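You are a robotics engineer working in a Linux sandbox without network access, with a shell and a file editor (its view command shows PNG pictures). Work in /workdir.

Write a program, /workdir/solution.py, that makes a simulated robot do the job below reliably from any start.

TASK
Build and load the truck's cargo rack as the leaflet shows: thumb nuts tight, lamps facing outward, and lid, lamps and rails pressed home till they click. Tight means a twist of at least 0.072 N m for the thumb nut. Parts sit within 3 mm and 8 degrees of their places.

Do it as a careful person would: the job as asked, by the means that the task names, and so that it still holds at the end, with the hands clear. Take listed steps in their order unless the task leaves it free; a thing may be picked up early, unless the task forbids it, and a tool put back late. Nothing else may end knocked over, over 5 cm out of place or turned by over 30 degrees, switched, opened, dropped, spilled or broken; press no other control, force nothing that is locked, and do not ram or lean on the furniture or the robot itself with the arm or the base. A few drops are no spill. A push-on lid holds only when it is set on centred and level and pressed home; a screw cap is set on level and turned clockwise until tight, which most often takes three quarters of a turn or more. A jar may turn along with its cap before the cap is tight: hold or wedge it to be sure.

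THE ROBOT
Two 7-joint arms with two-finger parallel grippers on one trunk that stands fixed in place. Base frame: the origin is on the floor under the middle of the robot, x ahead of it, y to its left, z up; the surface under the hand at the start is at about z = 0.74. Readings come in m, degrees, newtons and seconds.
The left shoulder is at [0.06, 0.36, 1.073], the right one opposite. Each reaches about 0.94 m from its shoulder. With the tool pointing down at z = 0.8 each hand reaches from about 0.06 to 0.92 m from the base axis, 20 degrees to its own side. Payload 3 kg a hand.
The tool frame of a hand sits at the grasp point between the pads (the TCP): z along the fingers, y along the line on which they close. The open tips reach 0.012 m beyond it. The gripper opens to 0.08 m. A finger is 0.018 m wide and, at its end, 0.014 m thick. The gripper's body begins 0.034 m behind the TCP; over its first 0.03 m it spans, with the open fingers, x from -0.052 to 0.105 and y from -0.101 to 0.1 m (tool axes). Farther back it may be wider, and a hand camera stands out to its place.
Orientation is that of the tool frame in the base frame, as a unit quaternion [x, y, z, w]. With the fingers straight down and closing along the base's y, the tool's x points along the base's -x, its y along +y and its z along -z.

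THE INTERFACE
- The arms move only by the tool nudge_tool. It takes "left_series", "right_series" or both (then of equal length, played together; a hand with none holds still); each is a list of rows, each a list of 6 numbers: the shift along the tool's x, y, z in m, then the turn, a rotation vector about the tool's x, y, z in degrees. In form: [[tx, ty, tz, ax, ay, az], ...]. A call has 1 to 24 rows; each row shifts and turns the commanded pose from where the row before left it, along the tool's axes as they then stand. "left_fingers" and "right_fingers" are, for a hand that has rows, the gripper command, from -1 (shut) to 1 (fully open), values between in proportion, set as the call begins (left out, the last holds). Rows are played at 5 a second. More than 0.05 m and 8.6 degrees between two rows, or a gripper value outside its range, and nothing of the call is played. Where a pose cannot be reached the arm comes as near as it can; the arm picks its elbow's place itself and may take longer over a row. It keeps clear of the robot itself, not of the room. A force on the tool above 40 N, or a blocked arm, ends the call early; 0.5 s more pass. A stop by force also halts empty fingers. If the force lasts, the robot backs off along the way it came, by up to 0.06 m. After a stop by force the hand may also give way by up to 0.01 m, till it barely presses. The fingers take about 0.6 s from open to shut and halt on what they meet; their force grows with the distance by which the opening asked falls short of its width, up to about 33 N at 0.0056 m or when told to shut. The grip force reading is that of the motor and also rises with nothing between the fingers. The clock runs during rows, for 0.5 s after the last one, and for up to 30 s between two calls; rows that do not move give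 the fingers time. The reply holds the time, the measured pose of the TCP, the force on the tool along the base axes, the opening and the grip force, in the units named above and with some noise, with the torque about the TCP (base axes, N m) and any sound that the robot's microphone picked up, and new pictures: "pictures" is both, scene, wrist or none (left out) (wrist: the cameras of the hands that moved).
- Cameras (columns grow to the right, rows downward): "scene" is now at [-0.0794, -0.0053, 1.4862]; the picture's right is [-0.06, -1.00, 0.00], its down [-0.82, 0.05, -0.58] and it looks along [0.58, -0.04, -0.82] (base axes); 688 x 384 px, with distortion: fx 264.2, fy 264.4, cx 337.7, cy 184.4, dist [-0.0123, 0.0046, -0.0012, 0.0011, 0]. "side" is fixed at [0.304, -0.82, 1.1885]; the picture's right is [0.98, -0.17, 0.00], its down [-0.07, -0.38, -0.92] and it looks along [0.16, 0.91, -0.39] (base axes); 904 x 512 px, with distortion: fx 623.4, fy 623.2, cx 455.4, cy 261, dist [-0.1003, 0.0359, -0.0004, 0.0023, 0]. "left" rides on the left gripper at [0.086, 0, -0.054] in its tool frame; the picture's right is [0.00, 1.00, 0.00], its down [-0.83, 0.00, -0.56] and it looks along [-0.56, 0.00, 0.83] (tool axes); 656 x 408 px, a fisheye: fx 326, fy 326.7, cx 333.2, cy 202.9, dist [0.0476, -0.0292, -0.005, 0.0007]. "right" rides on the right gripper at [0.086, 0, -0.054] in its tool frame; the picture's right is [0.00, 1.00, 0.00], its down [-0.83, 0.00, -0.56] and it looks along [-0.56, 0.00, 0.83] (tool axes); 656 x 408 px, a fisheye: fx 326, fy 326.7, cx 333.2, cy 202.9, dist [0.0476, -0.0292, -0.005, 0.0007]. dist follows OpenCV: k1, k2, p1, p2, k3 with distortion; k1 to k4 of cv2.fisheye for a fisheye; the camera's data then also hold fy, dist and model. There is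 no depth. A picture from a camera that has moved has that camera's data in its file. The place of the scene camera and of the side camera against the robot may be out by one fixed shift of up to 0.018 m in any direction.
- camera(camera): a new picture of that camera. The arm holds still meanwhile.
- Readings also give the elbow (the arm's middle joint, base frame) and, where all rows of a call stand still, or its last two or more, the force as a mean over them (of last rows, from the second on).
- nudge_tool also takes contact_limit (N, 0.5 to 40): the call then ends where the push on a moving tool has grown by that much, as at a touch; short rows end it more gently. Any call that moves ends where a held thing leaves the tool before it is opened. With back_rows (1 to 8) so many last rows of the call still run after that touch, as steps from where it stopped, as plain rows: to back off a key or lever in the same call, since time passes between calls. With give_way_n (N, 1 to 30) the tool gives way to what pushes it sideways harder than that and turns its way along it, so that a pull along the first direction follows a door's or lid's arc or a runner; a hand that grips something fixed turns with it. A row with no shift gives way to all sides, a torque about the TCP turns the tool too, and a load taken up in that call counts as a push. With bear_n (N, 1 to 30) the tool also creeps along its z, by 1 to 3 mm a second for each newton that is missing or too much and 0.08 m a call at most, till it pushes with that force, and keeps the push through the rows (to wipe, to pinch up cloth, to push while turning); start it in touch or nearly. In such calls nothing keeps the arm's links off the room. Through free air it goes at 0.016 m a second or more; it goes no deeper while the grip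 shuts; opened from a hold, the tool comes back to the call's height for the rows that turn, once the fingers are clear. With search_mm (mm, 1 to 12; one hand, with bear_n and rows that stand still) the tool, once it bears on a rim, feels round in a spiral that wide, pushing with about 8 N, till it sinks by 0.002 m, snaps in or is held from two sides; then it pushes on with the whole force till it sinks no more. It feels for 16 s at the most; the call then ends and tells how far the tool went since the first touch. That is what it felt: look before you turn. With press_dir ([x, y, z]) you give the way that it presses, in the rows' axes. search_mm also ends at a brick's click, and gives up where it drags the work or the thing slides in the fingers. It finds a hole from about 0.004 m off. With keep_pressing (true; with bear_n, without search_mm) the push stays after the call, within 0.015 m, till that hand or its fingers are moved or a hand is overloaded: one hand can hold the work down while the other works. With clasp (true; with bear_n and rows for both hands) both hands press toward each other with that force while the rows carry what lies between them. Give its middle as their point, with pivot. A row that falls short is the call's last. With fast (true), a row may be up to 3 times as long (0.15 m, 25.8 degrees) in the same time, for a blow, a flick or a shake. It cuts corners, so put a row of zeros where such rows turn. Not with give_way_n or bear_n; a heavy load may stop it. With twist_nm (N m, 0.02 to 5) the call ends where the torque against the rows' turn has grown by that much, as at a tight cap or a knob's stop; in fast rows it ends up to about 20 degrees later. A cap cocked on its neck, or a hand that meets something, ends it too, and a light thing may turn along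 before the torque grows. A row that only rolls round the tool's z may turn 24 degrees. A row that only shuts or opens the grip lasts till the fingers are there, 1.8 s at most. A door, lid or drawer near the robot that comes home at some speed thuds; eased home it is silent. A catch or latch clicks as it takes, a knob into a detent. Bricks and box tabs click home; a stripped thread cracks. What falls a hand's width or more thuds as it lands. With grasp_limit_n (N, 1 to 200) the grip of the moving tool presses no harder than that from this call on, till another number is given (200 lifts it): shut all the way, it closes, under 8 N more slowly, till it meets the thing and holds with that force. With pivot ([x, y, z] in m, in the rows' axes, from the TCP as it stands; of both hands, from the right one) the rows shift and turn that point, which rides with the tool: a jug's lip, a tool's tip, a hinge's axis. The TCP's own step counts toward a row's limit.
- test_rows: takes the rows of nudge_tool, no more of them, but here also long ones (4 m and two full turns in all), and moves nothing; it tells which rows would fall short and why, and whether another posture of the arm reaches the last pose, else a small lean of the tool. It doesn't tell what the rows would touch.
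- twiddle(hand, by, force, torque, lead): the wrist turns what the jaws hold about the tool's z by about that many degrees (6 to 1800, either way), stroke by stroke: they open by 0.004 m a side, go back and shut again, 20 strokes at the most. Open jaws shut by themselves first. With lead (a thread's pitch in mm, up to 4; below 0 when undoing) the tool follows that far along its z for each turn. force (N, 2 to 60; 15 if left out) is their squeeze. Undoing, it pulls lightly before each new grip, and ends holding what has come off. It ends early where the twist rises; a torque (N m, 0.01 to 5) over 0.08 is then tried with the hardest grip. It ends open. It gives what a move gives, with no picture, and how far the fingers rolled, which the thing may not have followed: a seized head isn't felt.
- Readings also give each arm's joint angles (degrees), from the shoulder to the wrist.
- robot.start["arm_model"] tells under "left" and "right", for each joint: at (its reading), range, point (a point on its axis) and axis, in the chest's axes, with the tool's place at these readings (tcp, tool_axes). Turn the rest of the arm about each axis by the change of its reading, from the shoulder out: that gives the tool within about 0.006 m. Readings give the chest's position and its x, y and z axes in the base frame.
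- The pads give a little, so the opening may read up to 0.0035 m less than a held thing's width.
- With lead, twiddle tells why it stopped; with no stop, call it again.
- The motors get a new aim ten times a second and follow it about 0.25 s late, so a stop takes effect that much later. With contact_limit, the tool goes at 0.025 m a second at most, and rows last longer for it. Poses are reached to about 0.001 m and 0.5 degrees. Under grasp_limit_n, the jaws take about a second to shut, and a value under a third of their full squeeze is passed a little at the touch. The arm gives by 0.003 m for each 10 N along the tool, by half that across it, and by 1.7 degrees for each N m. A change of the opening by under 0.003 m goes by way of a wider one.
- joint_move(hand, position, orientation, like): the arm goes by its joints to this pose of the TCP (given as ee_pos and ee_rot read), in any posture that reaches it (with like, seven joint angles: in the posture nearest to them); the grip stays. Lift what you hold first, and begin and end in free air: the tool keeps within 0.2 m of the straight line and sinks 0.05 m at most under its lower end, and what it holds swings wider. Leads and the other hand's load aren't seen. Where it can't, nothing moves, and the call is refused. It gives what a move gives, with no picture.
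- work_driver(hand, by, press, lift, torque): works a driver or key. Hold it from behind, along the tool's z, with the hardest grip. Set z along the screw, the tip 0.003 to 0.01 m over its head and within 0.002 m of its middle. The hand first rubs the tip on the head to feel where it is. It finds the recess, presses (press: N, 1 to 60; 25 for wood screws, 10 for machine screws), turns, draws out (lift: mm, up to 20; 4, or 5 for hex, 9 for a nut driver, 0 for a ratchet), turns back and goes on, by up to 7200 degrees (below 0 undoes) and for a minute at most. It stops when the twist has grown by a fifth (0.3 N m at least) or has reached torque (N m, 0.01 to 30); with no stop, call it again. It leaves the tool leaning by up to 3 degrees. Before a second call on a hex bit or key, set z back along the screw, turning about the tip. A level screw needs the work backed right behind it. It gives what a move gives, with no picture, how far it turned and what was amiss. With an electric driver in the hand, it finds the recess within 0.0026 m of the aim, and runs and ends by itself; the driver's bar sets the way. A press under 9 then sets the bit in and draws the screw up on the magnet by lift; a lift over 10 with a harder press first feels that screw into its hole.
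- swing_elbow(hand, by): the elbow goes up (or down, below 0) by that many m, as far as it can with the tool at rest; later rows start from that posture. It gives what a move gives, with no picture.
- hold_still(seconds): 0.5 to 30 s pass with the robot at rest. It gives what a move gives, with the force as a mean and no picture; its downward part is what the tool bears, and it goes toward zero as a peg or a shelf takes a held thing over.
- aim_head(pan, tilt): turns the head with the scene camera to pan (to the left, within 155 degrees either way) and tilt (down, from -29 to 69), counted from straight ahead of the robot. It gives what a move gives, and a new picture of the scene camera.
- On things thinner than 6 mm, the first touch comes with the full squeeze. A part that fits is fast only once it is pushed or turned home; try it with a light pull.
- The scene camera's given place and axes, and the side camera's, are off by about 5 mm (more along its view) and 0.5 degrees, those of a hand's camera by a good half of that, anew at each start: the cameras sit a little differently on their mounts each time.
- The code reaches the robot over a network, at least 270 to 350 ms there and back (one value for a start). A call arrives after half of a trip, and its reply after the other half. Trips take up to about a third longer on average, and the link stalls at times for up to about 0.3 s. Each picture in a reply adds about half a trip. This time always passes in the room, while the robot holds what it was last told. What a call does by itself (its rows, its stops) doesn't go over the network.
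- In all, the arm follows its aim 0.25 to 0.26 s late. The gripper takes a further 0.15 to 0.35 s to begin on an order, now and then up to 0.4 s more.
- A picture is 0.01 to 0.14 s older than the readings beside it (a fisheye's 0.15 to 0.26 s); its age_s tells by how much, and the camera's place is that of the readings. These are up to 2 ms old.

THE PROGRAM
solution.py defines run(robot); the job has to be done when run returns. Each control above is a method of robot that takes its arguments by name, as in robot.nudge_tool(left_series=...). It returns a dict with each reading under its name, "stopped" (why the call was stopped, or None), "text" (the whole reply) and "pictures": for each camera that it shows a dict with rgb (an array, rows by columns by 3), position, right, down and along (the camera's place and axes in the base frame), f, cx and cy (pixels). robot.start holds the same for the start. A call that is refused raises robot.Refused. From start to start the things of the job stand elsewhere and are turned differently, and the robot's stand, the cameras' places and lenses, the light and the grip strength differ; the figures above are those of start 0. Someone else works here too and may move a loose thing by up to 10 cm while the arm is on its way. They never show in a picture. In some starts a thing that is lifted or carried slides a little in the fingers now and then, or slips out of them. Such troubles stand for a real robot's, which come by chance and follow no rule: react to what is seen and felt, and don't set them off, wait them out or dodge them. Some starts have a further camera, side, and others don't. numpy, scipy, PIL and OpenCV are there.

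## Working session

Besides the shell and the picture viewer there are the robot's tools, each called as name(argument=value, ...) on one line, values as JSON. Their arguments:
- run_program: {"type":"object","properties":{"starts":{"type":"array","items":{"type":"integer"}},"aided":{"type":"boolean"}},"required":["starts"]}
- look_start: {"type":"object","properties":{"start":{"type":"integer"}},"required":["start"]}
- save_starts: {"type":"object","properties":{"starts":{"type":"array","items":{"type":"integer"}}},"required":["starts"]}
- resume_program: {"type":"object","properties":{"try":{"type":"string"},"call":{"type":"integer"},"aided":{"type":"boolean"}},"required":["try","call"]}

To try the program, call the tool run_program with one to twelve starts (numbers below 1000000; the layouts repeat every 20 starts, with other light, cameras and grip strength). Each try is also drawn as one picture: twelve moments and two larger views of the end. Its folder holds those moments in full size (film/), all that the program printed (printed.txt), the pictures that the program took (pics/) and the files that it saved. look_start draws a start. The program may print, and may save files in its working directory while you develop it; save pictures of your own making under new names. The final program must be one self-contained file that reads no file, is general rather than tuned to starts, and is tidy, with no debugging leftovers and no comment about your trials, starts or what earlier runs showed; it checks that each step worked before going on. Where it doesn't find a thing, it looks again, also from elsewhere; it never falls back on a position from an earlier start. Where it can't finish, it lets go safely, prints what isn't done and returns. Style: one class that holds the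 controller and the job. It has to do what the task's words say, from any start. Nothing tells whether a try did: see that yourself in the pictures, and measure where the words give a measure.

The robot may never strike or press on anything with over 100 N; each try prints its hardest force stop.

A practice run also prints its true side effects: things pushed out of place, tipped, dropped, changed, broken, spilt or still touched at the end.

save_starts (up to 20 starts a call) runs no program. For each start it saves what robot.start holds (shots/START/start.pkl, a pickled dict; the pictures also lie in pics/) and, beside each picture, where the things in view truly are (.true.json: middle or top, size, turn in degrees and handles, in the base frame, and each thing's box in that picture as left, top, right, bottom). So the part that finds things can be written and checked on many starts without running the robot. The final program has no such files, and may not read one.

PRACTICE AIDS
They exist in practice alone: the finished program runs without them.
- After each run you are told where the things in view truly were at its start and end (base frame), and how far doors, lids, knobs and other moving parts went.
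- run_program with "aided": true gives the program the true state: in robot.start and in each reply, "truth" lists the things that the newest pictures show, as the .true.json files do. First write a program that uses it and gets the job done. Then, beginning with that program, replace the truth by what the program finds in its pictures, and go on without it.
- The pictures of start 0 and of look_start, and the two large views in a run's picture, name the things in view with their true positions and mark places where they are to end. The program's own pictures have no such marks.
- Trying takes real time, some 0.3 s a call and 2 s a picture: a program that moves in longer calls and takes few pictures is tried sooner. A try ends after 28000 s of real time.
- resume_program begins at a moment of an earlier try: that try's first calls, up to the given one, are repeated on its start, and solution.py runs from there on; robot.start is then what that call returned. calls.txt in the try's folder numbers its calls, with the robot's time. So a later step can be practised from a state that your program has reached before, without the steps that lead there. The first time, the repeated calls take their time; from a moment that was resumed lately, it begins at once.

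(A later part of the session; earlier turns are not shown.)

```bash
cd /workdir/dev; cat p5*.py | sed -n 520,680p; cat p4.py
```

```text
            if height() < entry - 3 * MM or self.clicks > clicks:
                return
            view = self.move(hand, raised(seat(), entry + 0.014), look=True)
        raise self.mishap(hand, seat(), 'the %s does not go into its place' % sort.name)

    def choose(self, sort, place):
        """The way to bring a part of a kind to a place. One that has strayed or stands close to the places goes
        first. One that can't be brought as it lies is set aside first, or else its neighbour is."""
        def haste(way):
            places = [(self.deck.pose @ at)[:3, 3] for other, at in STEPS if other is sort]
            gap = norm(places - way.part.pose[:3, 3], axis=1).min()
            return way.cost + 200 * min(0.08, gap) - CLASH * way.part.examined

        for _ in range(12):
            goals = [(self.deck.pose @ place @ frame(yaw=turn), 0) for turn in range(0, 360, sort.period or 30)]
            loose = [t for t in self.scene[1:] if t.step is None]
            way = direct = min((self.plan(t, goals) for t in loose if t.kind is sort), key=haste, default=None)
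            if not way:
                raise Setback('no %s is in sight' % sort.name)
            part = way.part
            if not part.steady or tilt(part.pose) > 25 and (way.cost > CLASH or not sort.click):
                way = self.plan_aside(part)
            if way.effort > CLASH:
                near = [t for t in [part, *loose] if not t.examined and norm(middle_of(t) - middle_of(part)) < 0.07]
                way = next((w for w in map(self.plan_aside, near) if w.effort < CLASH / 2), way)
            if way.cost == np.inf:
                break
            if self.rehearse(way):
                if way is direct:
                    return way
                self.set_aside(way)
        raise Setback('no hand can take the %s as it lies' % sort.name)

    def fetch(self, step):
        """Brings a part of the right kind to the place of a step."""
        way = self.choose(*STEPS[step])
        part, place = way.part, inv(self.deck.pose) @ way.goal
        self.pick(way)
        self.insert(part, place)
        self.let_go(part, way.goal)
        self.mount(part, step, place)
        view = self.move(way.hand, self.aloft(way.hand.aim), look=True)
        self.follow_deck([view])
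        self.verify(part, [view])

    def screw(self, nut):
        """Turns a nut down its stud stroke by stroke, till it resists a measured twist in two grips."""
        width = nut.kind.holds[0].width
        seat = apply(nut.pose, [0, 0, 17.5 * MM])
        hand, yaws = self.sweep(seat, width + 7 * MM)
        if len(yaws) < 4:
            raise Setback('no hand has room to turn the nut')
        note('sweep', hand.name, yaws[0], yaws[-1])

        def grip_pose(yaw):
            return frame(seat + [0, 0, max(THREAD - nut.rolled * LEAD, 0)], yaw) @ DOWN

        firm = 0
        self.travel(hand, raised(grip_pose(yaws[-1]), 0.025), opening=width + 7 * MM)
        self.feel(hand, grip_pose(yaws[-1]), 4)
        while firm < 2:
            self.nudge(hand, STILL * 2, 0)
            if abs(self.width(hand) - width) > 3 * MM or nut.rolled > 3600:
                raise Setback('the nut does not tighten')
            step = 3 if firm else 20 if (nut.rolled + np.ptp(yaws)) * LEAD < THREAD else 7
            turn = min(np.ptp(yaws), 24 * step)
            stopped = self.nudge(hand, roll(turn, step), twist_nm=0.1)['stopped']
            tight = stopped and all(self.nudge(hand, roll(24, 2), twist_nm=FIRM_TWIST)['stopped'] for _ in range(2))
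            yaw = tool_yaw(hand, hand.aim)[0]
            nut.rolled, firm = nut.rolled + yaws[-1] - yaw, firm + 1 if tight else 0
            self.nudge(hand, STILL * 2, width + 7 * MM)
            if firm < 2:
                self.nudge(hand, rows_of([hand.aim, grip_pose(yaw)]) + roll(yaw - yaws[-1], 23))
        note('screwed', nut.rolled)
        view = self.move(hand, self.aloft(hand.aim), look=True)
        self.follow_deck([view], wide=True)

    def press(self, part):
        """Presses on top of a mounted part with the shut fingers."""
        top = part.pose @ frame((0, 0, part.model.corners[:, 2].max() + 12 * MM))
        boxes, points = hand_boxes(0, 0), self.obstacles(but=part)
        hand, tool = min(((hand, top @ frame(yaw=yaw) @ DOWN) for hand in self.hands for yaw in range(0, 360, 45)),
                         key=lambda way: self.effort(*way, boxes, points))
        note('press', part.kind.name)
        self.travel(hand, raised(tool, 0.012), opening=0)
        self.push(hand, 25, 0.012)
        self.follow_deck([self.move(hand, self.aloft(hand.aim), look=True)])

    def press_home(self):
        """Each part that clicks has to have been heard to; presses them, newest first, while a click is missing."""
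        parts = sorted((t for t in self.scene if t.step is not None and t.kind.click), key=lambda t: -t.step)
        for part in parts[:1] + parts:
            if self.clicks < len(parts):
                self.press(part)
        if self.clicks < len(parts):
            print('The %s was pressed hard, but no click was heard.' % parts[0].kind.name)
        self.clicks = len(parts)

    def withdraw(self):
        """Sets down what a hand still holds where it came from, lets go, and lifts the hands clear."""
        for hand in self.hands:
            for part in [t for t in self.scene if t.hand is hand]:
                self.lost_at = hand.aim[:3, 3]
                if self.width(hand) > 2 * MM:
                    self.set_down(part, part.home)
                self.forget(part)
            if not hand.parked:
                self.nudge(hand, STILL * 2, self.width(hand) + 6 * MM)
                self.park(hand)

    # ------------------------------------------------------------ the leaflet

    def carry_out(self, step):
        if all(t.step != step for t in self.scene):
            self.fetch(step)
        for part in self.scene:
            if part.step == step and part.kind.name == 'thumb nut':
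                self.screw(part)
        self.press_home()
        self.done.add(step)

    def inspect(self):
        """Looks the finished rack over."""
        views = self.look_round(self.deck.pose[:3, 3])
        self.follow_deck(views)
        for part in [t for t in self.scene if t.step is not None]:
            self.agreement(part, views)

    def persist(self, action, *arguments):
        """Does something; after a setback, takes the hands back, looks at the table anew and tries again."""
        for attempt in range(TRIES):
            try:
                if attempt:
                    self.withdraw()
                    if self.deck:
                        self.take_stock_again()
                action(*arguments)
                return True
            except Setback as setback:
                print('Setback: %s.' % setback)
                note('SETBACK', setback)
        return False

    def build(self, steps=range(len(STEPS))):
        if self.persist(self.take_stock) and all(self.persist(self.carry_out, step) for step in steps):
            self.persist(self.inspect)
        self.persist(self.withdraw)
        left = [sort.name for step, (sort, _) in enumerate(STEPS) if step not in self.done]
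        print('Not done: %s.' % ', '.join(left) if left else 'The rack is built and loaded.')


def run(robot):
    RackBuilder(robot).build()


# ---------------------------------------------------------------- the parts and their places

DOWN = frame(pitch=180)
ALL_ROUND = range(0, 180, 30)
ON_END, ON_BACK, ON_LEFT, ON_RIGHT, ON_TOP = (90, 0), (-90, 0), (0, -90), (0, 90), (180, 0)


def holds(width, at, yaws=(0,), cost=0.0, rock=0):
    """Ways to hold a part: the middle of the pads in its frame, closing along its y turned by a yaw.
    With rock, the fingers tip the part in its holder by that much about its x as they shut."""
    return [Bag(pose=frame(np.array(at) * MM, yaw + half) @ DOWN, width=width * MM, cost=cost, rock=frame(roll=rock))
            for yaw in yaws for half in (0, 180)]


def resting(model, pitch, roll):
    """The pose in which a model, tipped like that, rests on the origin."""
    corners = apply(frame(pitch=pitch, roll=roll), model.corners)
    low, high = corners.min(0), corners.max(0)
    return frame(-np.r_[(low + high)[:2] / 2, low[2]], 0, pitch, roll)


def kind(name, model, paints, period, ways=(), entry=0, fallen=(), levels=(0,), click=False):
    """period: the turn that leaves it the same (0: round); entry: how far it goes into its place;
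    fallen: the pitches and rolls at which it may lie; levels: how high over the table it may stand."""
    return Bag(name=name, model=model, paints=paints.split(), period=period, holds=ways, entry=entry * MM, click=click,
               rests=[resting(model, *tipped) for tipped in ((0, 0), *fallen)], levels=np.array(levels) * MM)


PLATFORM = kind('deck', DECK, 'grey', 360)
KINDS = {k.name: k for k in [
    kind('sand ladder', LADDER, 'orange', 180, holds(30, (0, 0, 4.5)), 23, levels=(10, 0)),
    kind('thumb nut', NUT, 'brass', 0, holds(21.8, (0, 0, 12), ALL_ROUND), 13, [(52, 0), ON_END, ON_TOP]),
    *[kind(paint + ' can', model, paint, 360, holds(16.6, (-2, 0, 35)) + holds(34.2, (0, 0, 33), [90], 1), 10,
           [ON_END, ON_BACK, ON_LEFT, ON_RIGHT]) for paint, model in CANS.items()],
    kind('cool box', BOX, 'teal', 180, holds(33.3, (0, 0, 21)) + holds(56, (0, 0, 21), [90], 8), 6.3,
         [ON_END, ON_RIGHT, ON_TOP]),
    kind('lid', LID, 'white', 180, holds(36.2, (0, 0, 15.5)) + holds(56, (0, 0, 15.5), [90], 4), 6,
         [ON_END, ON_TOP], click=True),
    kind('gas bottle', BOTTLE, 'yellow', 0, holds(25.2, (0, 0, 26), ALL_ROUND), 9, [ON_END, ON_TOP]),
    kind('extinguisher', EXTINGUISHER, 'red white', 360, holds(13.8, (0, 0, 27), ALL_ROUND), 11.4, [ON_END]),
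    kind('rail', RAIL, 'black', 180, [way for x, rock in product(range(-54, 55, 18), (0, -5, 5))
                                      for way in holds(6, (x, 0, 36), cost=abs(x) / 7 + abs(rock), rock=rock)],
         9.5, [ON_RIGHT], (5,), click=True),
    kind('lamp', LAMP, 'black lens', 360, holds(13.8, (0, 0, 24), [90]) + holds(20.4, (0, 0, 24), cost=6), 9.5,
         [ON_END, ON_BACK, (0, -72), (0, 72)], (0, 6), click=True),
    kind('tool chest', CHEST, 'tan', 180, holds(21.8, (0, 0, 17), [90]) + holds(44, (0, 0, 17.5), cost=1), 5.7,
         [ON_END, ON_RIGHT, (156, 0)])]}

# The leaflet's steps: what goes where on the deck (x, y, height over the table).
STEPS = [(KINDS[name], frame(np.array(at) * MM)) for name, at in [
    *[('sand ladder', (-14, 33, z)) for z in (22, 27)],
    *[('thumb nut', (*at, 32)) for at in STUDS],
    *[(paint + ' can', (*at, TOP)) for paint, at in CAN_PLACES.items()],
    ('cool box', (*BOX_PLACE, TOP)),
    ('lid', (*BOX_PLACE, TOP + 24.3)),
    ('tool chest', (*CHEST_PLACE, TOP)),
    ('extinguisher', (*EXTINGUISHER_PLACE, TOP)),
    ('gas bottle', (*BOTTLE_PLACE, TOP)),
    *[('lamp', (*at, TOP)) for at in LAMP_PLACES],
    *[('rail', (*at, TOP)) for at in RAIL_PLACES]]]


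def over_deck(deck, points):
    return (abs(apply(inv(deck.pose), points)[..., :2]) < DECK.corners[:, :2].max(0)).all(-1)


def bed(part, table):
    """Lays a part exactly in the way of resting on the table or in its holder that it is close to, if any."""
    middle = middle_of(part)
    for rest in part.kind.rests:
        up = part.pose[:3, :3] @ rest[2, :3]
        if up[2] > np.cos(8 * DEG):
            pose = frame(middle) @ twist(np.r_[0, 0, 0, np.cross(up, [0, 0, 1])]) @ frame(-middle) @ part.pose
            gaps = table + np.r_[0, part.kind.levels] - apply(pose, part.model.corners)[:, 2].min()
            if abs(gaps).min() < 3 * MM:
                part.pose = raised(pose, gaps[abs(gaps).argmin()])
                return True
    return False


def is_at(part, goal):
    """Whether a part sits in that place, or loosely on it."""
    off = inv(goal) @ part.pose
    period = part.kind.period
    turned = period and abs((heading(off) + period / 2) % period - period / 2) > 15
    return norm(off[:2, 3]) < 3 * MM and abs(off[2, 3] - 3 * MM) < 6 * MM and tilt(off) < 10 and not turned


# ---------------------------------------------------------------- room for the hand

def surface(thing):
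    """Points on a thing as seen from above."""
    corners = apply(thing.pose, thing.model.corners)
    low, high = corners.min(0), corners.max(0)
    eye = (low + high) / 2 + [0, 0, 3]
    grid = np.mgrid[low[0]:high[0]:4 * MM, low[1]:high[1]:4 * MM, low[2]:low[2] + 1].reshape(3, -1).T
    rays = unit(grid - eye)
    depth = cast(thing.model, apply(inv(thing.pose), eye), rays @ thing.pose[:3, :3])[1]
    met = np.isfinite(depth)
    return np.r_[corners, eye + rays[met] * depth[met, None]]


PALM = np.array([[(-32, -101, -100), (32, 101, -34)], [(-52, -22, -90), (0, 22, -48)],
                 [(0, -22, -95), (106, 22, -44)], [(-55, -55, -330), (55, 55, -100)]]) * MM


def hand_boxes(width, opening):
    """Boxes round the hand as it opens from a width, as lowest and highest corners in the tool frame."""
    near, far = width / MM / 2 + 1, opening / MM / 2
    fingers = []
    for thick, low, high in ((15, -7, 12), (19, -14, -7), (23, -21, -14), (27, -34, -21)):
        fingers += [[(-9, near, low), (9, far + thick, high)], [(-9, -far - thick, low), (9, -near, high)]]
    return np.r_[PALM, np.array(fingers) * MM]


def clearance(tool, boxes, points):
    local = apply(inv(tool), points)
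    local = local[(abs(local[:, :2]) < 0.13).all(1) & (local[:, 2] < 0.04), None]
    gaps = np.maximum(np.maximum(boxes[:, 0] - local, local - boxes[:, 1]), 0)
    return np.sqrt((gaps ** 2).sum(2).min(initial=0.02 ** 2))


def lowest(tool, boxes):
    return tool[2, 3] + (boxes * tool[2, :3]).min(1).sum(1).min()


def grips(part, table):
    """Poses of the tool in a part's frame that hold it as it lies now: upright or leaning, deep or by the tips."""
    own = surface(part)
    for hold in part.kind.holds:
        up = (part.pose @ hold.pose)[2, :3]
        leans = (-30, -15, 0, 15, 30, 45, 60) if tilt(part.pose) > 25 else (-30, -15, 0, 15, 30)
        for lean in leans if abs(up[1]) < 0.5 else ():
            deep = part.pose @ hold.pose @ frame(pitch=np.arctan2(-up[0], -up[2]) / DEG + lean) @ frame((0, 0, -4 * MM))
            least = max(min(abs(lean) / 7, 3) * MM, table + 1.5 * MM - lowest(deep, hand_boxes(0, hold.width)))
            for more in (0, 3, 6):
                lift = least + more * MM
                tool = raised(deep, lift)
                local = apply(inv(tool), own)
                caught = local[abs(local[:, 0]) < 9 * MM, 2].min(initial=1) < 7.5 * MM
                if caught and lift < (9 if more else 14) * MM and clearance(tool, PALM, own) > 3 * MM:
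                    pose = inv(part.pose) @ tool
                    yield Bag(pose=pose, onset=hold.rock @ pose, width=hold.width, cost=hold.cost + abs(lean) / 5 + more)


def easy_yaw(hand, wrist):
    """The tool's heading at which the wrist is in the middle of its range."""
    return np.arctan2(wrist[1] - hand.shoulder[1], wrist[0] - hand.shoulder[0]) / DEG - 45 * hand.side


def tool_yaw(hand, tool):
    """The tool's heading, counted the way round that the wrist can turn, and the wrist's room to its stops."""
    middle = easy_yaw(hand, tool[:3, 3] - 0.21 * tool[:3, 2])
    off = (np.arctan2(-tool[0, 1], tool[1, 1]) / DEG - middle + 180) % 360 - 180
    return middle + off, 164 - abs(off)


def swivel(hand, tool, elbow):
    """How far the elbow has wandered to the side of the way from the shoulder to the wrist."""
    return abs(unit(np.cross([0, 0, 1], tool[:3, 3] - 0.21 * tool[:3, 2] - hand.shoulder)) @ (elbow - hand.shoulder))


def stretch(hand, tool):
    """How far the wrist is from the shoulder."""
    out = tool[:3, 3] - 0.21 * tool[:3, 2] - hand.shoulder
    level = out * [1, 1, 0]
    return norm(out - 0.088 * unit(level - (level @ tool[:3, 2]) * tool[:3, 2]))


# ---------------------------------------------------------------- rows

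STILL = [[0.0] * 6]
ROW_UNITS = np.array([1, 1, 1, DEG, DEG, DEG])


def between(hand, start, goal, marks):
    """Poses along a straight way, with the wrist turning the way round that it can."""
    a, b = (tool_yaw(hand, pose)[0] for pose in (start, goal))
    lean = frame(yaw=-a)[:3, :3] @ start[:3, :3]
    change = Rotation.from_matrix(lean.T @ frame(yaw=-b)[:3, :3] @ goal[:3, :3]).as_rotvec()
    poses = [frame(start[:3, 3] + (goal[:3, 3] - start[:3, 3]) * s, a + (b - a) * s) for s in marks]
    for pose, s in zip(poses, marks):
        pose[:3, :3] = pose[:3, :3] @ lean @ Rotation.from_rotvec(change * s).as_matrix()
    return poses


def rows_of(poses):
    return [(untwist(inv(a) @ b) / ROW_UNITS).tolist() for a, b in zip(poses, poses[1:])]


def eased(hand, start, goal, count=2):
    """Rows for a straight way that begins and ends gently."""
    steps = np.array(rows_of(between(hand, start, goal, np.linspace(0, 1, 11))))
    way, turn = norm(steps[:, :3], axis=1).sum(), norm(steps[:, 3:], axis=1).sum()
    count = int(np.clip(max(2.5 + way / 0.04, 2.5 + turn / 13, count), 2, 22))
    return rows_of(between(hand, start, goal, (1 - np.cos(np.linspace(0, np.pi, count + 1))) / 2))


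def roll(by, step):
    """Rows that turn the tool about its z, clockwise as seen from behind it."""
    count = int(abs(by) / step + 0.999) or 1
    return [[0, 0, 0, 0, 0, float(by / count)]] * count
```

```bash
cd /workdir/dev; cat p1.py p2.py
```

```text
"""Builds and loads the model truck's cargo rack.

Every thing has a small solid model. The models are matched against the pictures of the hand
cameras to find the things, to measure how a part sits in the fingers, and to check the result.
Poses are 4 x 4 matrices in metres; the models are written in millimetres.
"""
from itertools import product
from types import SimpleNamespace as Bag

import cv2
import numpy as np
from numpy.linalg import inv, norm
from scipy import ndimage
from scipy.spatial.transform import Rotation

MM = 0.001
DEG = np.pi / 180


# ---------------------------------------------------------------- poses

def frame(at=(0, 0, 0), yaw=0.0, pitch=0.0, roll=0.0):
    pose = np.eye(4)
    pose[:3, :3] = Rotation.from_euler('ZYX', [yaw, pitch, roll], degrees=True).as_matrix()
    pose[:3, 3] = at
    return pose


def apply(pose, points):
    return np.asarray(points) @ pose[:3, :3].T + pose[:3, 3]


def twist(six):
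    pose = frame(six[:3])
    pose[:3, :3] = Rotation.from_rotvec(six[3:]).as_matrix()
    return pose


def untwist(pose):
    return np.r_[pose[:3, 3], Rotation.from_matrix(pose[:3, :3]).as_rotvec()]


def unit(v):
    return v / (norm(v, axis=-1, keepdims=True) + 1e-12)


def heading(pose):
    return np.arctan2(pose[1, 0], pose[0, 0]) / DEG


def tilt(pose):
    return np.arctan2(norm(pose[2, :2]), pose[2, 2]) / DEG


def raised(pose, by):
    return frame((0, 0, by)) @ pose


def spread(shift, turn):
    """How far a pose may be off along and about its own axes, from mm and degrees."""
    return np.r_[np.ones(3) * shift * MM, np.ones(3) * turn * DEG] + 1e-7


# ---------------------------------------------------------------- solid models

# Colours as multiples of the table's colour, for a face that looks up.
PAINTS = dict(
    wood=(1, 1, 1), grey=(0.55, 0.67, 0.93), black=(0.35, 0.39, 0.48), steel=(1.0, 1.15, 1.4),
    white=(1.45, 1.66, 2.08), tan=(1.27, 1.32, 1.36), orange=(1.45, 0.92, 0.52), brass=(0.97, 0.85, 0.4),
    yellow=(1.15, 1.1, 0.35), lens=(1.4, 1.36, 0.88), red=(1.0, 0.36, 0.41), green=(0.39, 0.76, 0.56),
    blue=(0.35, 0.57, 1.22), teal=(0.3, 0.72, 0.9), gloom=(0.13, 0.42, 0.56), finger=(1.25, 1.5, 1.9),
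    rubber=(0.42, 0.48, 0.58))
COLOURS = np.array(list(PAINTS.values()), np.float32)
BLACK = list(PAINTS).index('black')


def rect(w, d, z, r=0.0):
    corners = np.array([[1, 1], [-1, 1], [-1, -1], [1, -1]]) * [w / 2 - r, d / 2 - r]
    arc = np.linspace(0, 90, 4) * DEG if r else np.zeros(1)
    return np.array([[x + r * np.cos(a + k * np.pi / 2), y + r * np.sin(a + k * np.pi / 2), z]
                     for k, (x, y) in enumerate(corners) for a in arc])


def disc(d, z, n=16):
    a = np.arange(n) * 2 * np.pi / n
    r = d / (1 + np.cos(np.pi / n))
    return np.c_[r * np.cos(a), r * np.sin(a), np.full(n, z)]


def loft(paint, rings, at=(0, 0, 0), lining=None, **turn):
    """A solid through a stack of rings: its triangles, and its edges with the normals beside them.
    The lining is the paint between the last two rings."""
    v = apply(frame(at, **turn), np.array(rings, float)) * MM
    w = np.roll(v, -1, 1)
    n = v.shape[1]
    sides = unit(np.cross(w[:-1] - v[:-1] + w[1:] - v[1:], v[1:] - v[:-1] + w[1:] - w[:-1]))
    ends = unit(np.cross(v[[0, -1]], w[[0, -1]]).sum(1)) * [[-1], [1]]
    faces = np.concatenate([np.tile(ends[0], (1, n, 1)), sides, np.tile(ends[1], (1, n, 1))])
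    edges = np.concatenate([np.stack([v, w, faces[:-1], faces[1:]], 2).reshape(-1, 4, 3),
                            np.stack([v[:-1], v[1:], np.roll(sides, 1, 1), sides], 2).reshape(-1, 4, 3)])
    low, high = (np.tile(v[k].mean(0), (n, 1)) for k in (0, -1))
    tris = np.concatenate([np.stack([v[:-1], w[:-1], w[1:]], 2).reshape(-1, 3, 3),
                           np.stack([v[:-1], w[1:], v[1:]], 2).reshape(-1, 3, 3),
                           np.stack([low, w[0], v[0]], 1), np.stack([high, v[-1], w[-1]], 1)])
    bands = ([paint] * (len(v) - 2) + [lining or paint]) * 2 + [paint, lining or paint]
    return Bag(edges=edges, tris=tris, paint=np.repeat([list(PAINTS).index(name) for name in bands], n))


def block(paint, w, d, z0, z1, at=(0, 0, 0), r=0.0):
    return loft(paint, [rect(w, d, z0, r), rect(w, d, z1, r)], at)


def casket(paint, w, d, z0, z1, r, bevel):
    return loft(paint, [rect(w - 2 * inset, d - 2 * inset, z, r - inset / 2)
                        for inset, z in ((bevel, z0), (0, z0 + bevel), (0, z1 - bevel), (bevel, z1))])


def lathe(paint, profile, at=(0, 0, 0), **turn):
    return loft(paint, [disc(d, z) for d, z in profile], at, **turn)


def plate(paint, profile, thick, at=(0, 0, 0), **turn):
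    """A profile in x and z, as thick as given along y."""
    return loft(paint, [[(x, z, y) for x, z in profile] for y in (-thick / 2, thick / 2)], at, roll=90, **turn)


def pocket(paint, size, height, wall, at):
    """A socket with a lead-in: round for one measure, else oblong."""
    shape = disc if len(size) == 1 else rect
    return loft(paint, [shape(*(s - 2 * inset for s in size), z) for inset, z in
                        ((0, 0), (0, height), (wall - 1, height), (wall, height - 1.5), (wall, 0))], at)


def join(*solids):
    model = Bag(**{k: np.concatenate([getattr(s, k) for s in solids]) for k in ('edges', 'tris', 'paint')})
    model.normals = unit(np.cross(model.tris[:, 1] - model.tris[:, 0], model.tris[:, 2] - model.tris[:, 0]))
    model.crease = (model.edges[:, 2] * model.edges[:, 3]).sum(1) < 0.75
    model.corners = np.unique(model.tris.reshape(-1, 3), axis=0)
    model.middle = (model.corners.min(0) + model.corners.max(0)) / 2
    model.radius = norm(model.corners - model.middle, axis=1).max()
    return model


TOP = 14
STUDS = [(-50, 33), (22, 33)]
CAN_PLACES = dict(blue=(-96, 38), green=(-96, 0), red=(-96, -38))
BOX_PLACE, CHEST_PLACE, BOTTLE_PLACE, EXTINGUISHER_PLACE = (-32, -31), (70, 28), (30, -33), (72, -33)
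LAMP_PLACES = [(110, y) for y in (51, 17, -17, -51)]
RAIL_PLACES = [(-6, 70), (-6, -70)]

DECK = join(
    block('grey', 244, 156, 8, TOP, r=9), block('grey', 100, 60, 0, 8),
    *[pocket('grey', (40.9, 22.8), 10, 2.3, (*at, TOP)) for at in CAN_PLACES.values()],
    pocket('grey', (59.4, 39.2), 5.6, 2.3, (*BOX_PLACE, TOP)),
    pocket('grey', (27.2, 49.3), 5.7, 2.4, (*CHEST_PLACE, TOP)),
    pocket('grey', (31.5,), 8, 2.6, (*BOTTLE_PLACE, TOP)),
    pocket('grey', (19.6,), 11.4, 2.6, (*EXTINGUISHER_PLACE, TOP)),
    *[pocket('grey', (12.6, 12.6), 9.5, 2.7, (*at, TOP)) for at in LAMP_PLACES],
    *[pocket('grey', (12,), 9.5, 2.9, (x + end, y, TOP)) for x, y in RAIL_PLACES for end in (-75, 75)],
    *[lathe('grey', [(11.8, 0), (11.8, 8)], (*at, TOP)) for at in STUDS],
    *[lathe('steel', [(4.9, 8), (4.9, 30), (3.4, 31)], (*at, TOP)) for at in STUDS])
LADDER = join(block('orange', 104.2, 30.1, 0, 5, r=6),
              *[lathe('black', [(6.3, 4), (6.3, 5.05)], (x, 0, 0)) for x in (-36, 36)])
NUT = join(lathe('brass', [(13, 0), (13, 5.7), (21.8, 5.7), (21.8, 16)]), lathe('black', [(5.6, 15), (5.6, 16.05)]))
CANS = {paint: join(
    plate(paint, [(-17.1, 0), (17.1, 0), (17.1, 35.4), (8.4, 39.6), (-17.1, 39.6)], 16.6),
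    *[plate(paint, [(-14.5, 39.6), (7, 39.6), (3.8, 46), (-13.1, 46)], 1.8, (0, y, 0)) for y in (-5, 0, 5)],
    lathe('black', [(6.9, 0), (6.9, 3.6)], (12.7, 0, 38.3), pitch=38)) for paint in CAN_PLACES}
BOX = join(loft('teal', [rect(53.6, 33.6, 0, 3.4), rect(53.6, 33.6, 30.2, 3.4),
                         rect(49, 29, 30.2, 1.7), rect(49, 29, 2, 1.7)], lining='gloom'),
           *[block('white', 1.6, 15, 19.5, 22, (x, 0, 0)) for x in (-27.2, 27.2)])
LID = join(casket('white', 56, 36.2, 7.4, 15, 2.5, 0.7), block('white', 42, 24, 0, 7.4))
CHEST = join(casket('tan', 21.8, 43.6, 0, 21.7, 1.6, 0.8), block('black', 1.4, 16.4, 24.8, 26.2),
             *[block('black', 1.4, 1.4, 21.7, 24.8, (0, y, 0)) for y in (-7.5, 7.5)])
BOTTLE = join(lathe('yellow', [(23, 0), (25.2, 1), (25.2, 31.7), (22, 37), (15.9, 39), (15.9, 47.2),
                               (12.9, 47.2), (12.9, 39)]))
EXTINGUISHER = join(
    lathe('red', [(13.8, 0), (13.8, 15.7)]), lathe('white', [(13.8, 15.7), (13.8, 27)]),
    lathe('red', [(13.8, 27), (13.8, 33.8), (5.3, 40)]), lathe('steel', [(4.6, 40), (4.6, 44.5)]),
    block('black', 9.8, 2.8, 44.5, 46.1, (-1, 0, 0)))
LAMP = join(
    lathe('black', [(12.4, -7), (20.4, -3.7), (20.4, 5.1)], (0, 0, 23.8), pitch=90),
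    lathe('steel', [(20.6, 5.1), (20.6, 6.6)], (0, 0, 23.8), pitch=90),
    lathe('lens', [(17.5, 6.6), (17.5, 6.8)], (0, 0, 23.8), pitch=90),
    block('black', 5.7, 5.7, 0, 9), block('black', 9.5, 9.5, 9, 14))
RAIL = join(
    loft('black', [rect(157, 4.5, 27.5), rect(157.4, 6, 28.7), rect(157.4, 6, 35.3), rect(155, 3.5, 36.7)]),
    block('black', 150, 4.4, 15.3, 18.5), *[block('black', 4.2, 4.4, 18.5, 27.5, (x, 0, 0)) for x in (-25, 25)],
    *[lathe('black', [(5.5, 0), (5.5, 9.8), (6.9, 9.8), (6.9, 27.5)], (x, 0, 0)) for x in (-75, 75)])

MOUNT = frame((0.086, 0, -0.054)) @ frame(pitch=-34.21) @ frame(yaw=90)


def hand_models(width):
    """The pads, and the rest of what a hand's own camera sees of it, in the tool frame."""
    y = width / MM / 2
    pads, rest = [], [block('finger', 46, 200, -90, -34)]
    for turn in (90, -90):
        for solids, paint, span in ((pads, 'rubber', (0, 9.6)), (rest, 'finger', (9.6, 14))):
            solids.append(loft(paint, [rect(17.6, 17, y + k, 2) - [1.8, 0, 0] for k in span], pitch=90, yaw=turn))
        rest.append(plate('finger', [(y + 14, -34), (y + 27, -34), (y + 26, -24), (y + 14, -7), (y + 7.6, -7)],
                          18, yaw=turn))
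    return join(*pads), join(*rest)


# ---------------------------------------------------------------- pictures

def features(colour):
    """Two measures of hue that shadows leave alone, and the brightness."""
    log = np.log(np.maximum(colour, 0.03))
    return np.stack([log[..., 0] - log[..., 1], log[..., 2] - log[..., 1], log.mean(-1)], -1)


def unlike(seen, expected):
    """From 0 for the same features to 1 for quite different ones."""
    off = (seen - expected) ** 2
    slack = 0.06 + 0.22 * norm(expected[..., :2], axis=-1)
    far = (off[..., 0] + off[..., 1]) / slack ** 2 + off[..., 2] / 0.25 ** 2
    return far / (far + 3)


def table_colour(rgb, hand):
    """The colour that the table has, or would have, at each pixel."""
    small = rgb[::4, ::4]
    hue = features(small)
    wooden = (abs(hue[..., 0] - 0.19) < 0.16) & (abs(hue[..., 1] + 0.3) < 0.2) & (hue[..., 2] > 3.7)
    if wooden.mean() > 0.03:
        hand.wood = np.median(small[wooden], 0)
    hue = features(small / hand.wood)
    wooden = ((norm(hue[..., :2], axis=-1) < 0.08) & (abs(hue[..., 2]) < 0.7)).astype(np.float32)
    light, weight = (cv2.GaussianBlur(a, (0, 0), 9) for a in (wooden * hue[..., 2], wooden))
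    return np.exp(cv2.resize(light / (weight + 0.02), rgb.shape[1::-1]))[..., None] * hand.wood


def view_of(reply, hand):
    """A hand camera's picture in multiples of the table's colour, with the tool's pose."""
    picture = reply['pictures'][hand.name]
    tool = frame(reply[hand.name + '_ee_pos'])
    axes = np.array([picture[k] for k in ('right', 'down', 'along')]).T
    tool[:3, :3] = Rotation.from_matrix(axes).as_matrix() @ MOUNT[:3, :3].T
    rgb = cv2.GaussianBlur(picture['rgb'].astype(np.float32) + 4, (0, 0), 0.7)
    return Bag(hand=hand, tool=tool, image=rgb / table_colour(rgb, hand), dist=picture['dist'],
               focal=np.array([picture['f'], picture['fy']]), centre=np.array([picture['cx'], picture['cy']]),
               shadow=1 - 0.45 * np.exp(-((tool[2, 3] - 0.78) / 0.13) ** 2),
               fingers=[Bag(kind=None, model=model, pose=np.eye(4), hand=hand)
                        for model in hand_models(reply[hand.name + '_gripper_width'])])


def eye_pose(view):
    return view.tool @ view.hand.camera.pose


def seen_pose(view, thing):
    """A thing's pose in the camera's frame. The pose of a held thing counts from the tool."""
    return inv(view.hand.camera.pose if thing.hand is view.hand else eye_pose(view)) @ thing.pose


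def pixels(view, points):
    r = np.hypot(points[..., 0], points[..., 1]) + 1e-12
    t = np.arctan2(r, points[..., 2])
    bend = np.polyval([*view.dist[::-1], 1], t * t)
    return points[..., :2] * (t * bend / r)[..., None] * view.focal + view.centre


def in_picture(view, uv, rim=4):
    rows, columns = view.image.shape[:2]
    return ((uv > rim) & (uv < [columns - rim, rows - rim])).all(-1) & (norm(uv - view.centre, axis=-1) < 330)


def sample(image, uv):
    uv = uv.astype(np.float32)
    return cv2.remap(image, uv[..., 0], uv[..., 1], cv2.INTER_LINEAR, borderMode=cv2.BORDER_REPLICATE)


def cast(model, eye, rays):
    """The first face that each unit ray from the eye meets, and how far off (infinite for none)."""
    face, depth = np.zeros(len(rays), int), np.full(len(rays), np.inf)
    front = np.flatnonzero(((eye - model.tris[:, 0]) * model.normals).sum(1) > 1e-6)
    tris = model.tris[front] - eye
    corners = unit(tris)
    middle = unit(corners.sum(1))
    cone = (corners * middle[:, None]).sum(2).min(1) - 1e-6
    t, r = np.nonzero(middle.astype(np.float32) @ rays.T.astype(np.float32) > cone[:, None].astype(np.float32))
    weights = np.einsum('nij,ni->nj', inv(tris)[t], rays[r])
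    inside = weights.min(1) > -1e-9
    t, r, far = t[inside], r[inside], 1 / weights[inside].sum(1)
    order = np.argsort(-far)
    face[r[order]], depth[r[order]] = front[t[order]], far[order]
    return face, depth


def trace(view, things, rays, behind=None):
    """The colour and the distance of what each ray of the camera should meet."""
    colour, depth = np.ones((len(rays), 3), np.float32), np.full(len(rays), np.inf)
    if behind:
        colour, depth = behind[0].copy(), behind[1].copy()
    up = eye_pose(view)[2, :3]
    for thing in things:
        pose, model = seen_pose(view, thing), thing.model
        middle = apply(pose, model.middle)
        near = np.flatnonzero((rays @ middle) ** 2 > middle @ middle - model.radius ** 2)
        if len(near):
            face, far = cast(model, inv(pose)[:3, 3], rays[near] @ pose[:3, :3])
            first = far < depth[near]
            face, near = face[first], near[first]
            shade = 0.72 + 0.28 * np.maximum(model.normals[face] @ (up @ pose[:3, :3]), -0.3)
            if thing.kind and (thing.hand or thing.place is not None):
                shade[model.paint[face] != BLACK] *= view.shadow
            colour[near], depth[near] = COLOURS[model.paint[face]] * shade[:, None], far[first]
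    return colour, depth


def outline(model, eye, step):
    """Points along a model's contours and creases, and the directions of these lines."""
    a, b, left, right = model.edges.transpose(1, 0, 2)
    front = [((eye - a) * normal).sum(1) > 0 for normal in (left, right)]
    use = np.flatnonzero((front[0] != front[1]) | (front[0] & model.crease))
    along = unit(a - b)[use]
    run = np.cumsum(norm(a - b, axis=1)[use])
    marks = np.arange(step / 2, run[-1], max(step, run[-1] / 1500))
    k = np.searchsorted(run, marks)
    return b[use][k] + along[k] * (run[k] - marks)[:, None], along[k]


def find_edges(image, uv, normal, change, reach):
    """How far along each normal the expected change of colour lies, and how strong it is."""
    s = np.arange(-reach - 1.5, reach + 1.51, 0.5)
    line = (sample(image, uv[:, None] + s[None, :, None] * normal[:, None]) * unit(change)[:, None]).sum(2)
    slope = line[:, 2:] - line[:, :-2]
    s, before, here, after = s[2:-2], slope[:, :-2], slope[:, 1:-1], slope[:, 2:]
    merit = np.where((here >= before) & (here > after), here, 0) * np.exp(-(s / reach) ** 2)
    k = np.arange(len(uv)), merit.argmax(1)
    fine = np.clip(0.25 * (before[k] - after[k]) / (before[k] - 2 * here[k] + after[k] - 1e-9), -0.25, 0.25)
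    return s[k[1]] + fine, np.where(merit[k] > 0, here[k], 0)


def match(view, thing, scene, reach):
    """Compares a thing's edges with a picture: their shifts, and how poses would change them."""
    pose = seen_pose(view, thing)
    pixel = 1 / view.focal[0]
    points, along = outline(thing.model, inv(pose)[:3, 3], 2.5 * pixel * norm(apply(pose, thing.model.middle)))
    seen = apply(pose, points)
    across = np.cross(unit(seen), along @ pose[:3, :3].T)
    keep = in_picture(view, pixels(view, seen)) & (norm(across, axis=1) > 0.25)
    points, seen, across = points[keep], seen[keep], unit(across[keep])
    rays = np.concatenate([unit(unit(seen) + k * pixel * across) for k in (-0.8, 0, 0.8)])
    others = [t for t in [*view.fingers, *scene] if t is not thing]
    colour, depth = trace(view, [thing, *others], rays)
    colour, depth = colour.reshape(3, -1, 3), depth.reshape(3, -1)
    change = colour[2] - colour[0]
    keep = (depth[1] > norm(seen, axis=1) - 0.8 * MM) & (norm(change, axis=1) > 0.1)
    if keep.sum() < 4:
        return None
    points, seen, across, change = points[keep], seen[keep], across[keep], change[keep]
    uv = pixels(view, seen)
    motion = np.stack([pixels(view, seen + 1e-5 * axis) - uv for axis in np.eye(3)], 1) / 1e-5
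    tangent = np.einsum('ni,nij->nj', np.cross(across, unit(seen)), motion)
    normal = unit(tangent[:, ::-1] * [1, -1])
    normal *= np.sign(np.einsum('ni,nij,nj->n', across, motion, normal))[:, None]
    shift, strength = find_edges(view.image, uv, normal, change, reach)
    slope = np.einsum('nij,nj->ni', motion, normal)
    own = slope @ pose[:3, :3]
    contrast = norm(change, axis=1)
    worth = np.minimum(contrast / 0.5, 1)
    found = np.minimum(strength / (0.04 + 0.12 * contrast), 1) ** 2 / (1 + (shift / (0.4 * reach)) ** 2)
    return Bag(shift=shift, worth=worth, weight=worth * found,
               by_thing=np.c_[own, np.cross(points, own)], by_camera=-np.c_[slope, np.cross(seen, slope)])


def fit(pairs, free, scene, reaches):
    """Moves the free things and cameras, each within its spread, till the edges of all pairs
    (view, thing) agree with the pictures. Returns the share of the edges that were found."""
    starts = [item.pose for item, _ in free]
    stiff = 1 / np.concatenate([limits for _, limits in free]) ** 2
    for reach in reaches:
        matrix = np.diag(stiff)
        pull = -stiff * np.concatenate([untwist(inv(s) @ item.pose) for s, (item, _) in zip(starts, free)])
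        found, sought = 0, 1e-6
        for view, thing in pairs:
            m = match(view, thing, scene, reach)
            if m:
                slopes = np.hstack([m.by_thing * (item is thing) + m.by_camera * (item is view.hand.camera)
                                    for item, _ in free])
                matrix += slopes.T @ (slopes * m.weight[:, None])
                pull += slopes.T @ (m.weight * m.shift)
                found, sought = found + m.weight.sum(), sought + m.worth.sum()
        for (item, _), step in zip(free, np.linalg.solve(matrix, pull).reshape(-1, 6)):
            item.pose = item.pose @ twist(step)
    return found / sought
```

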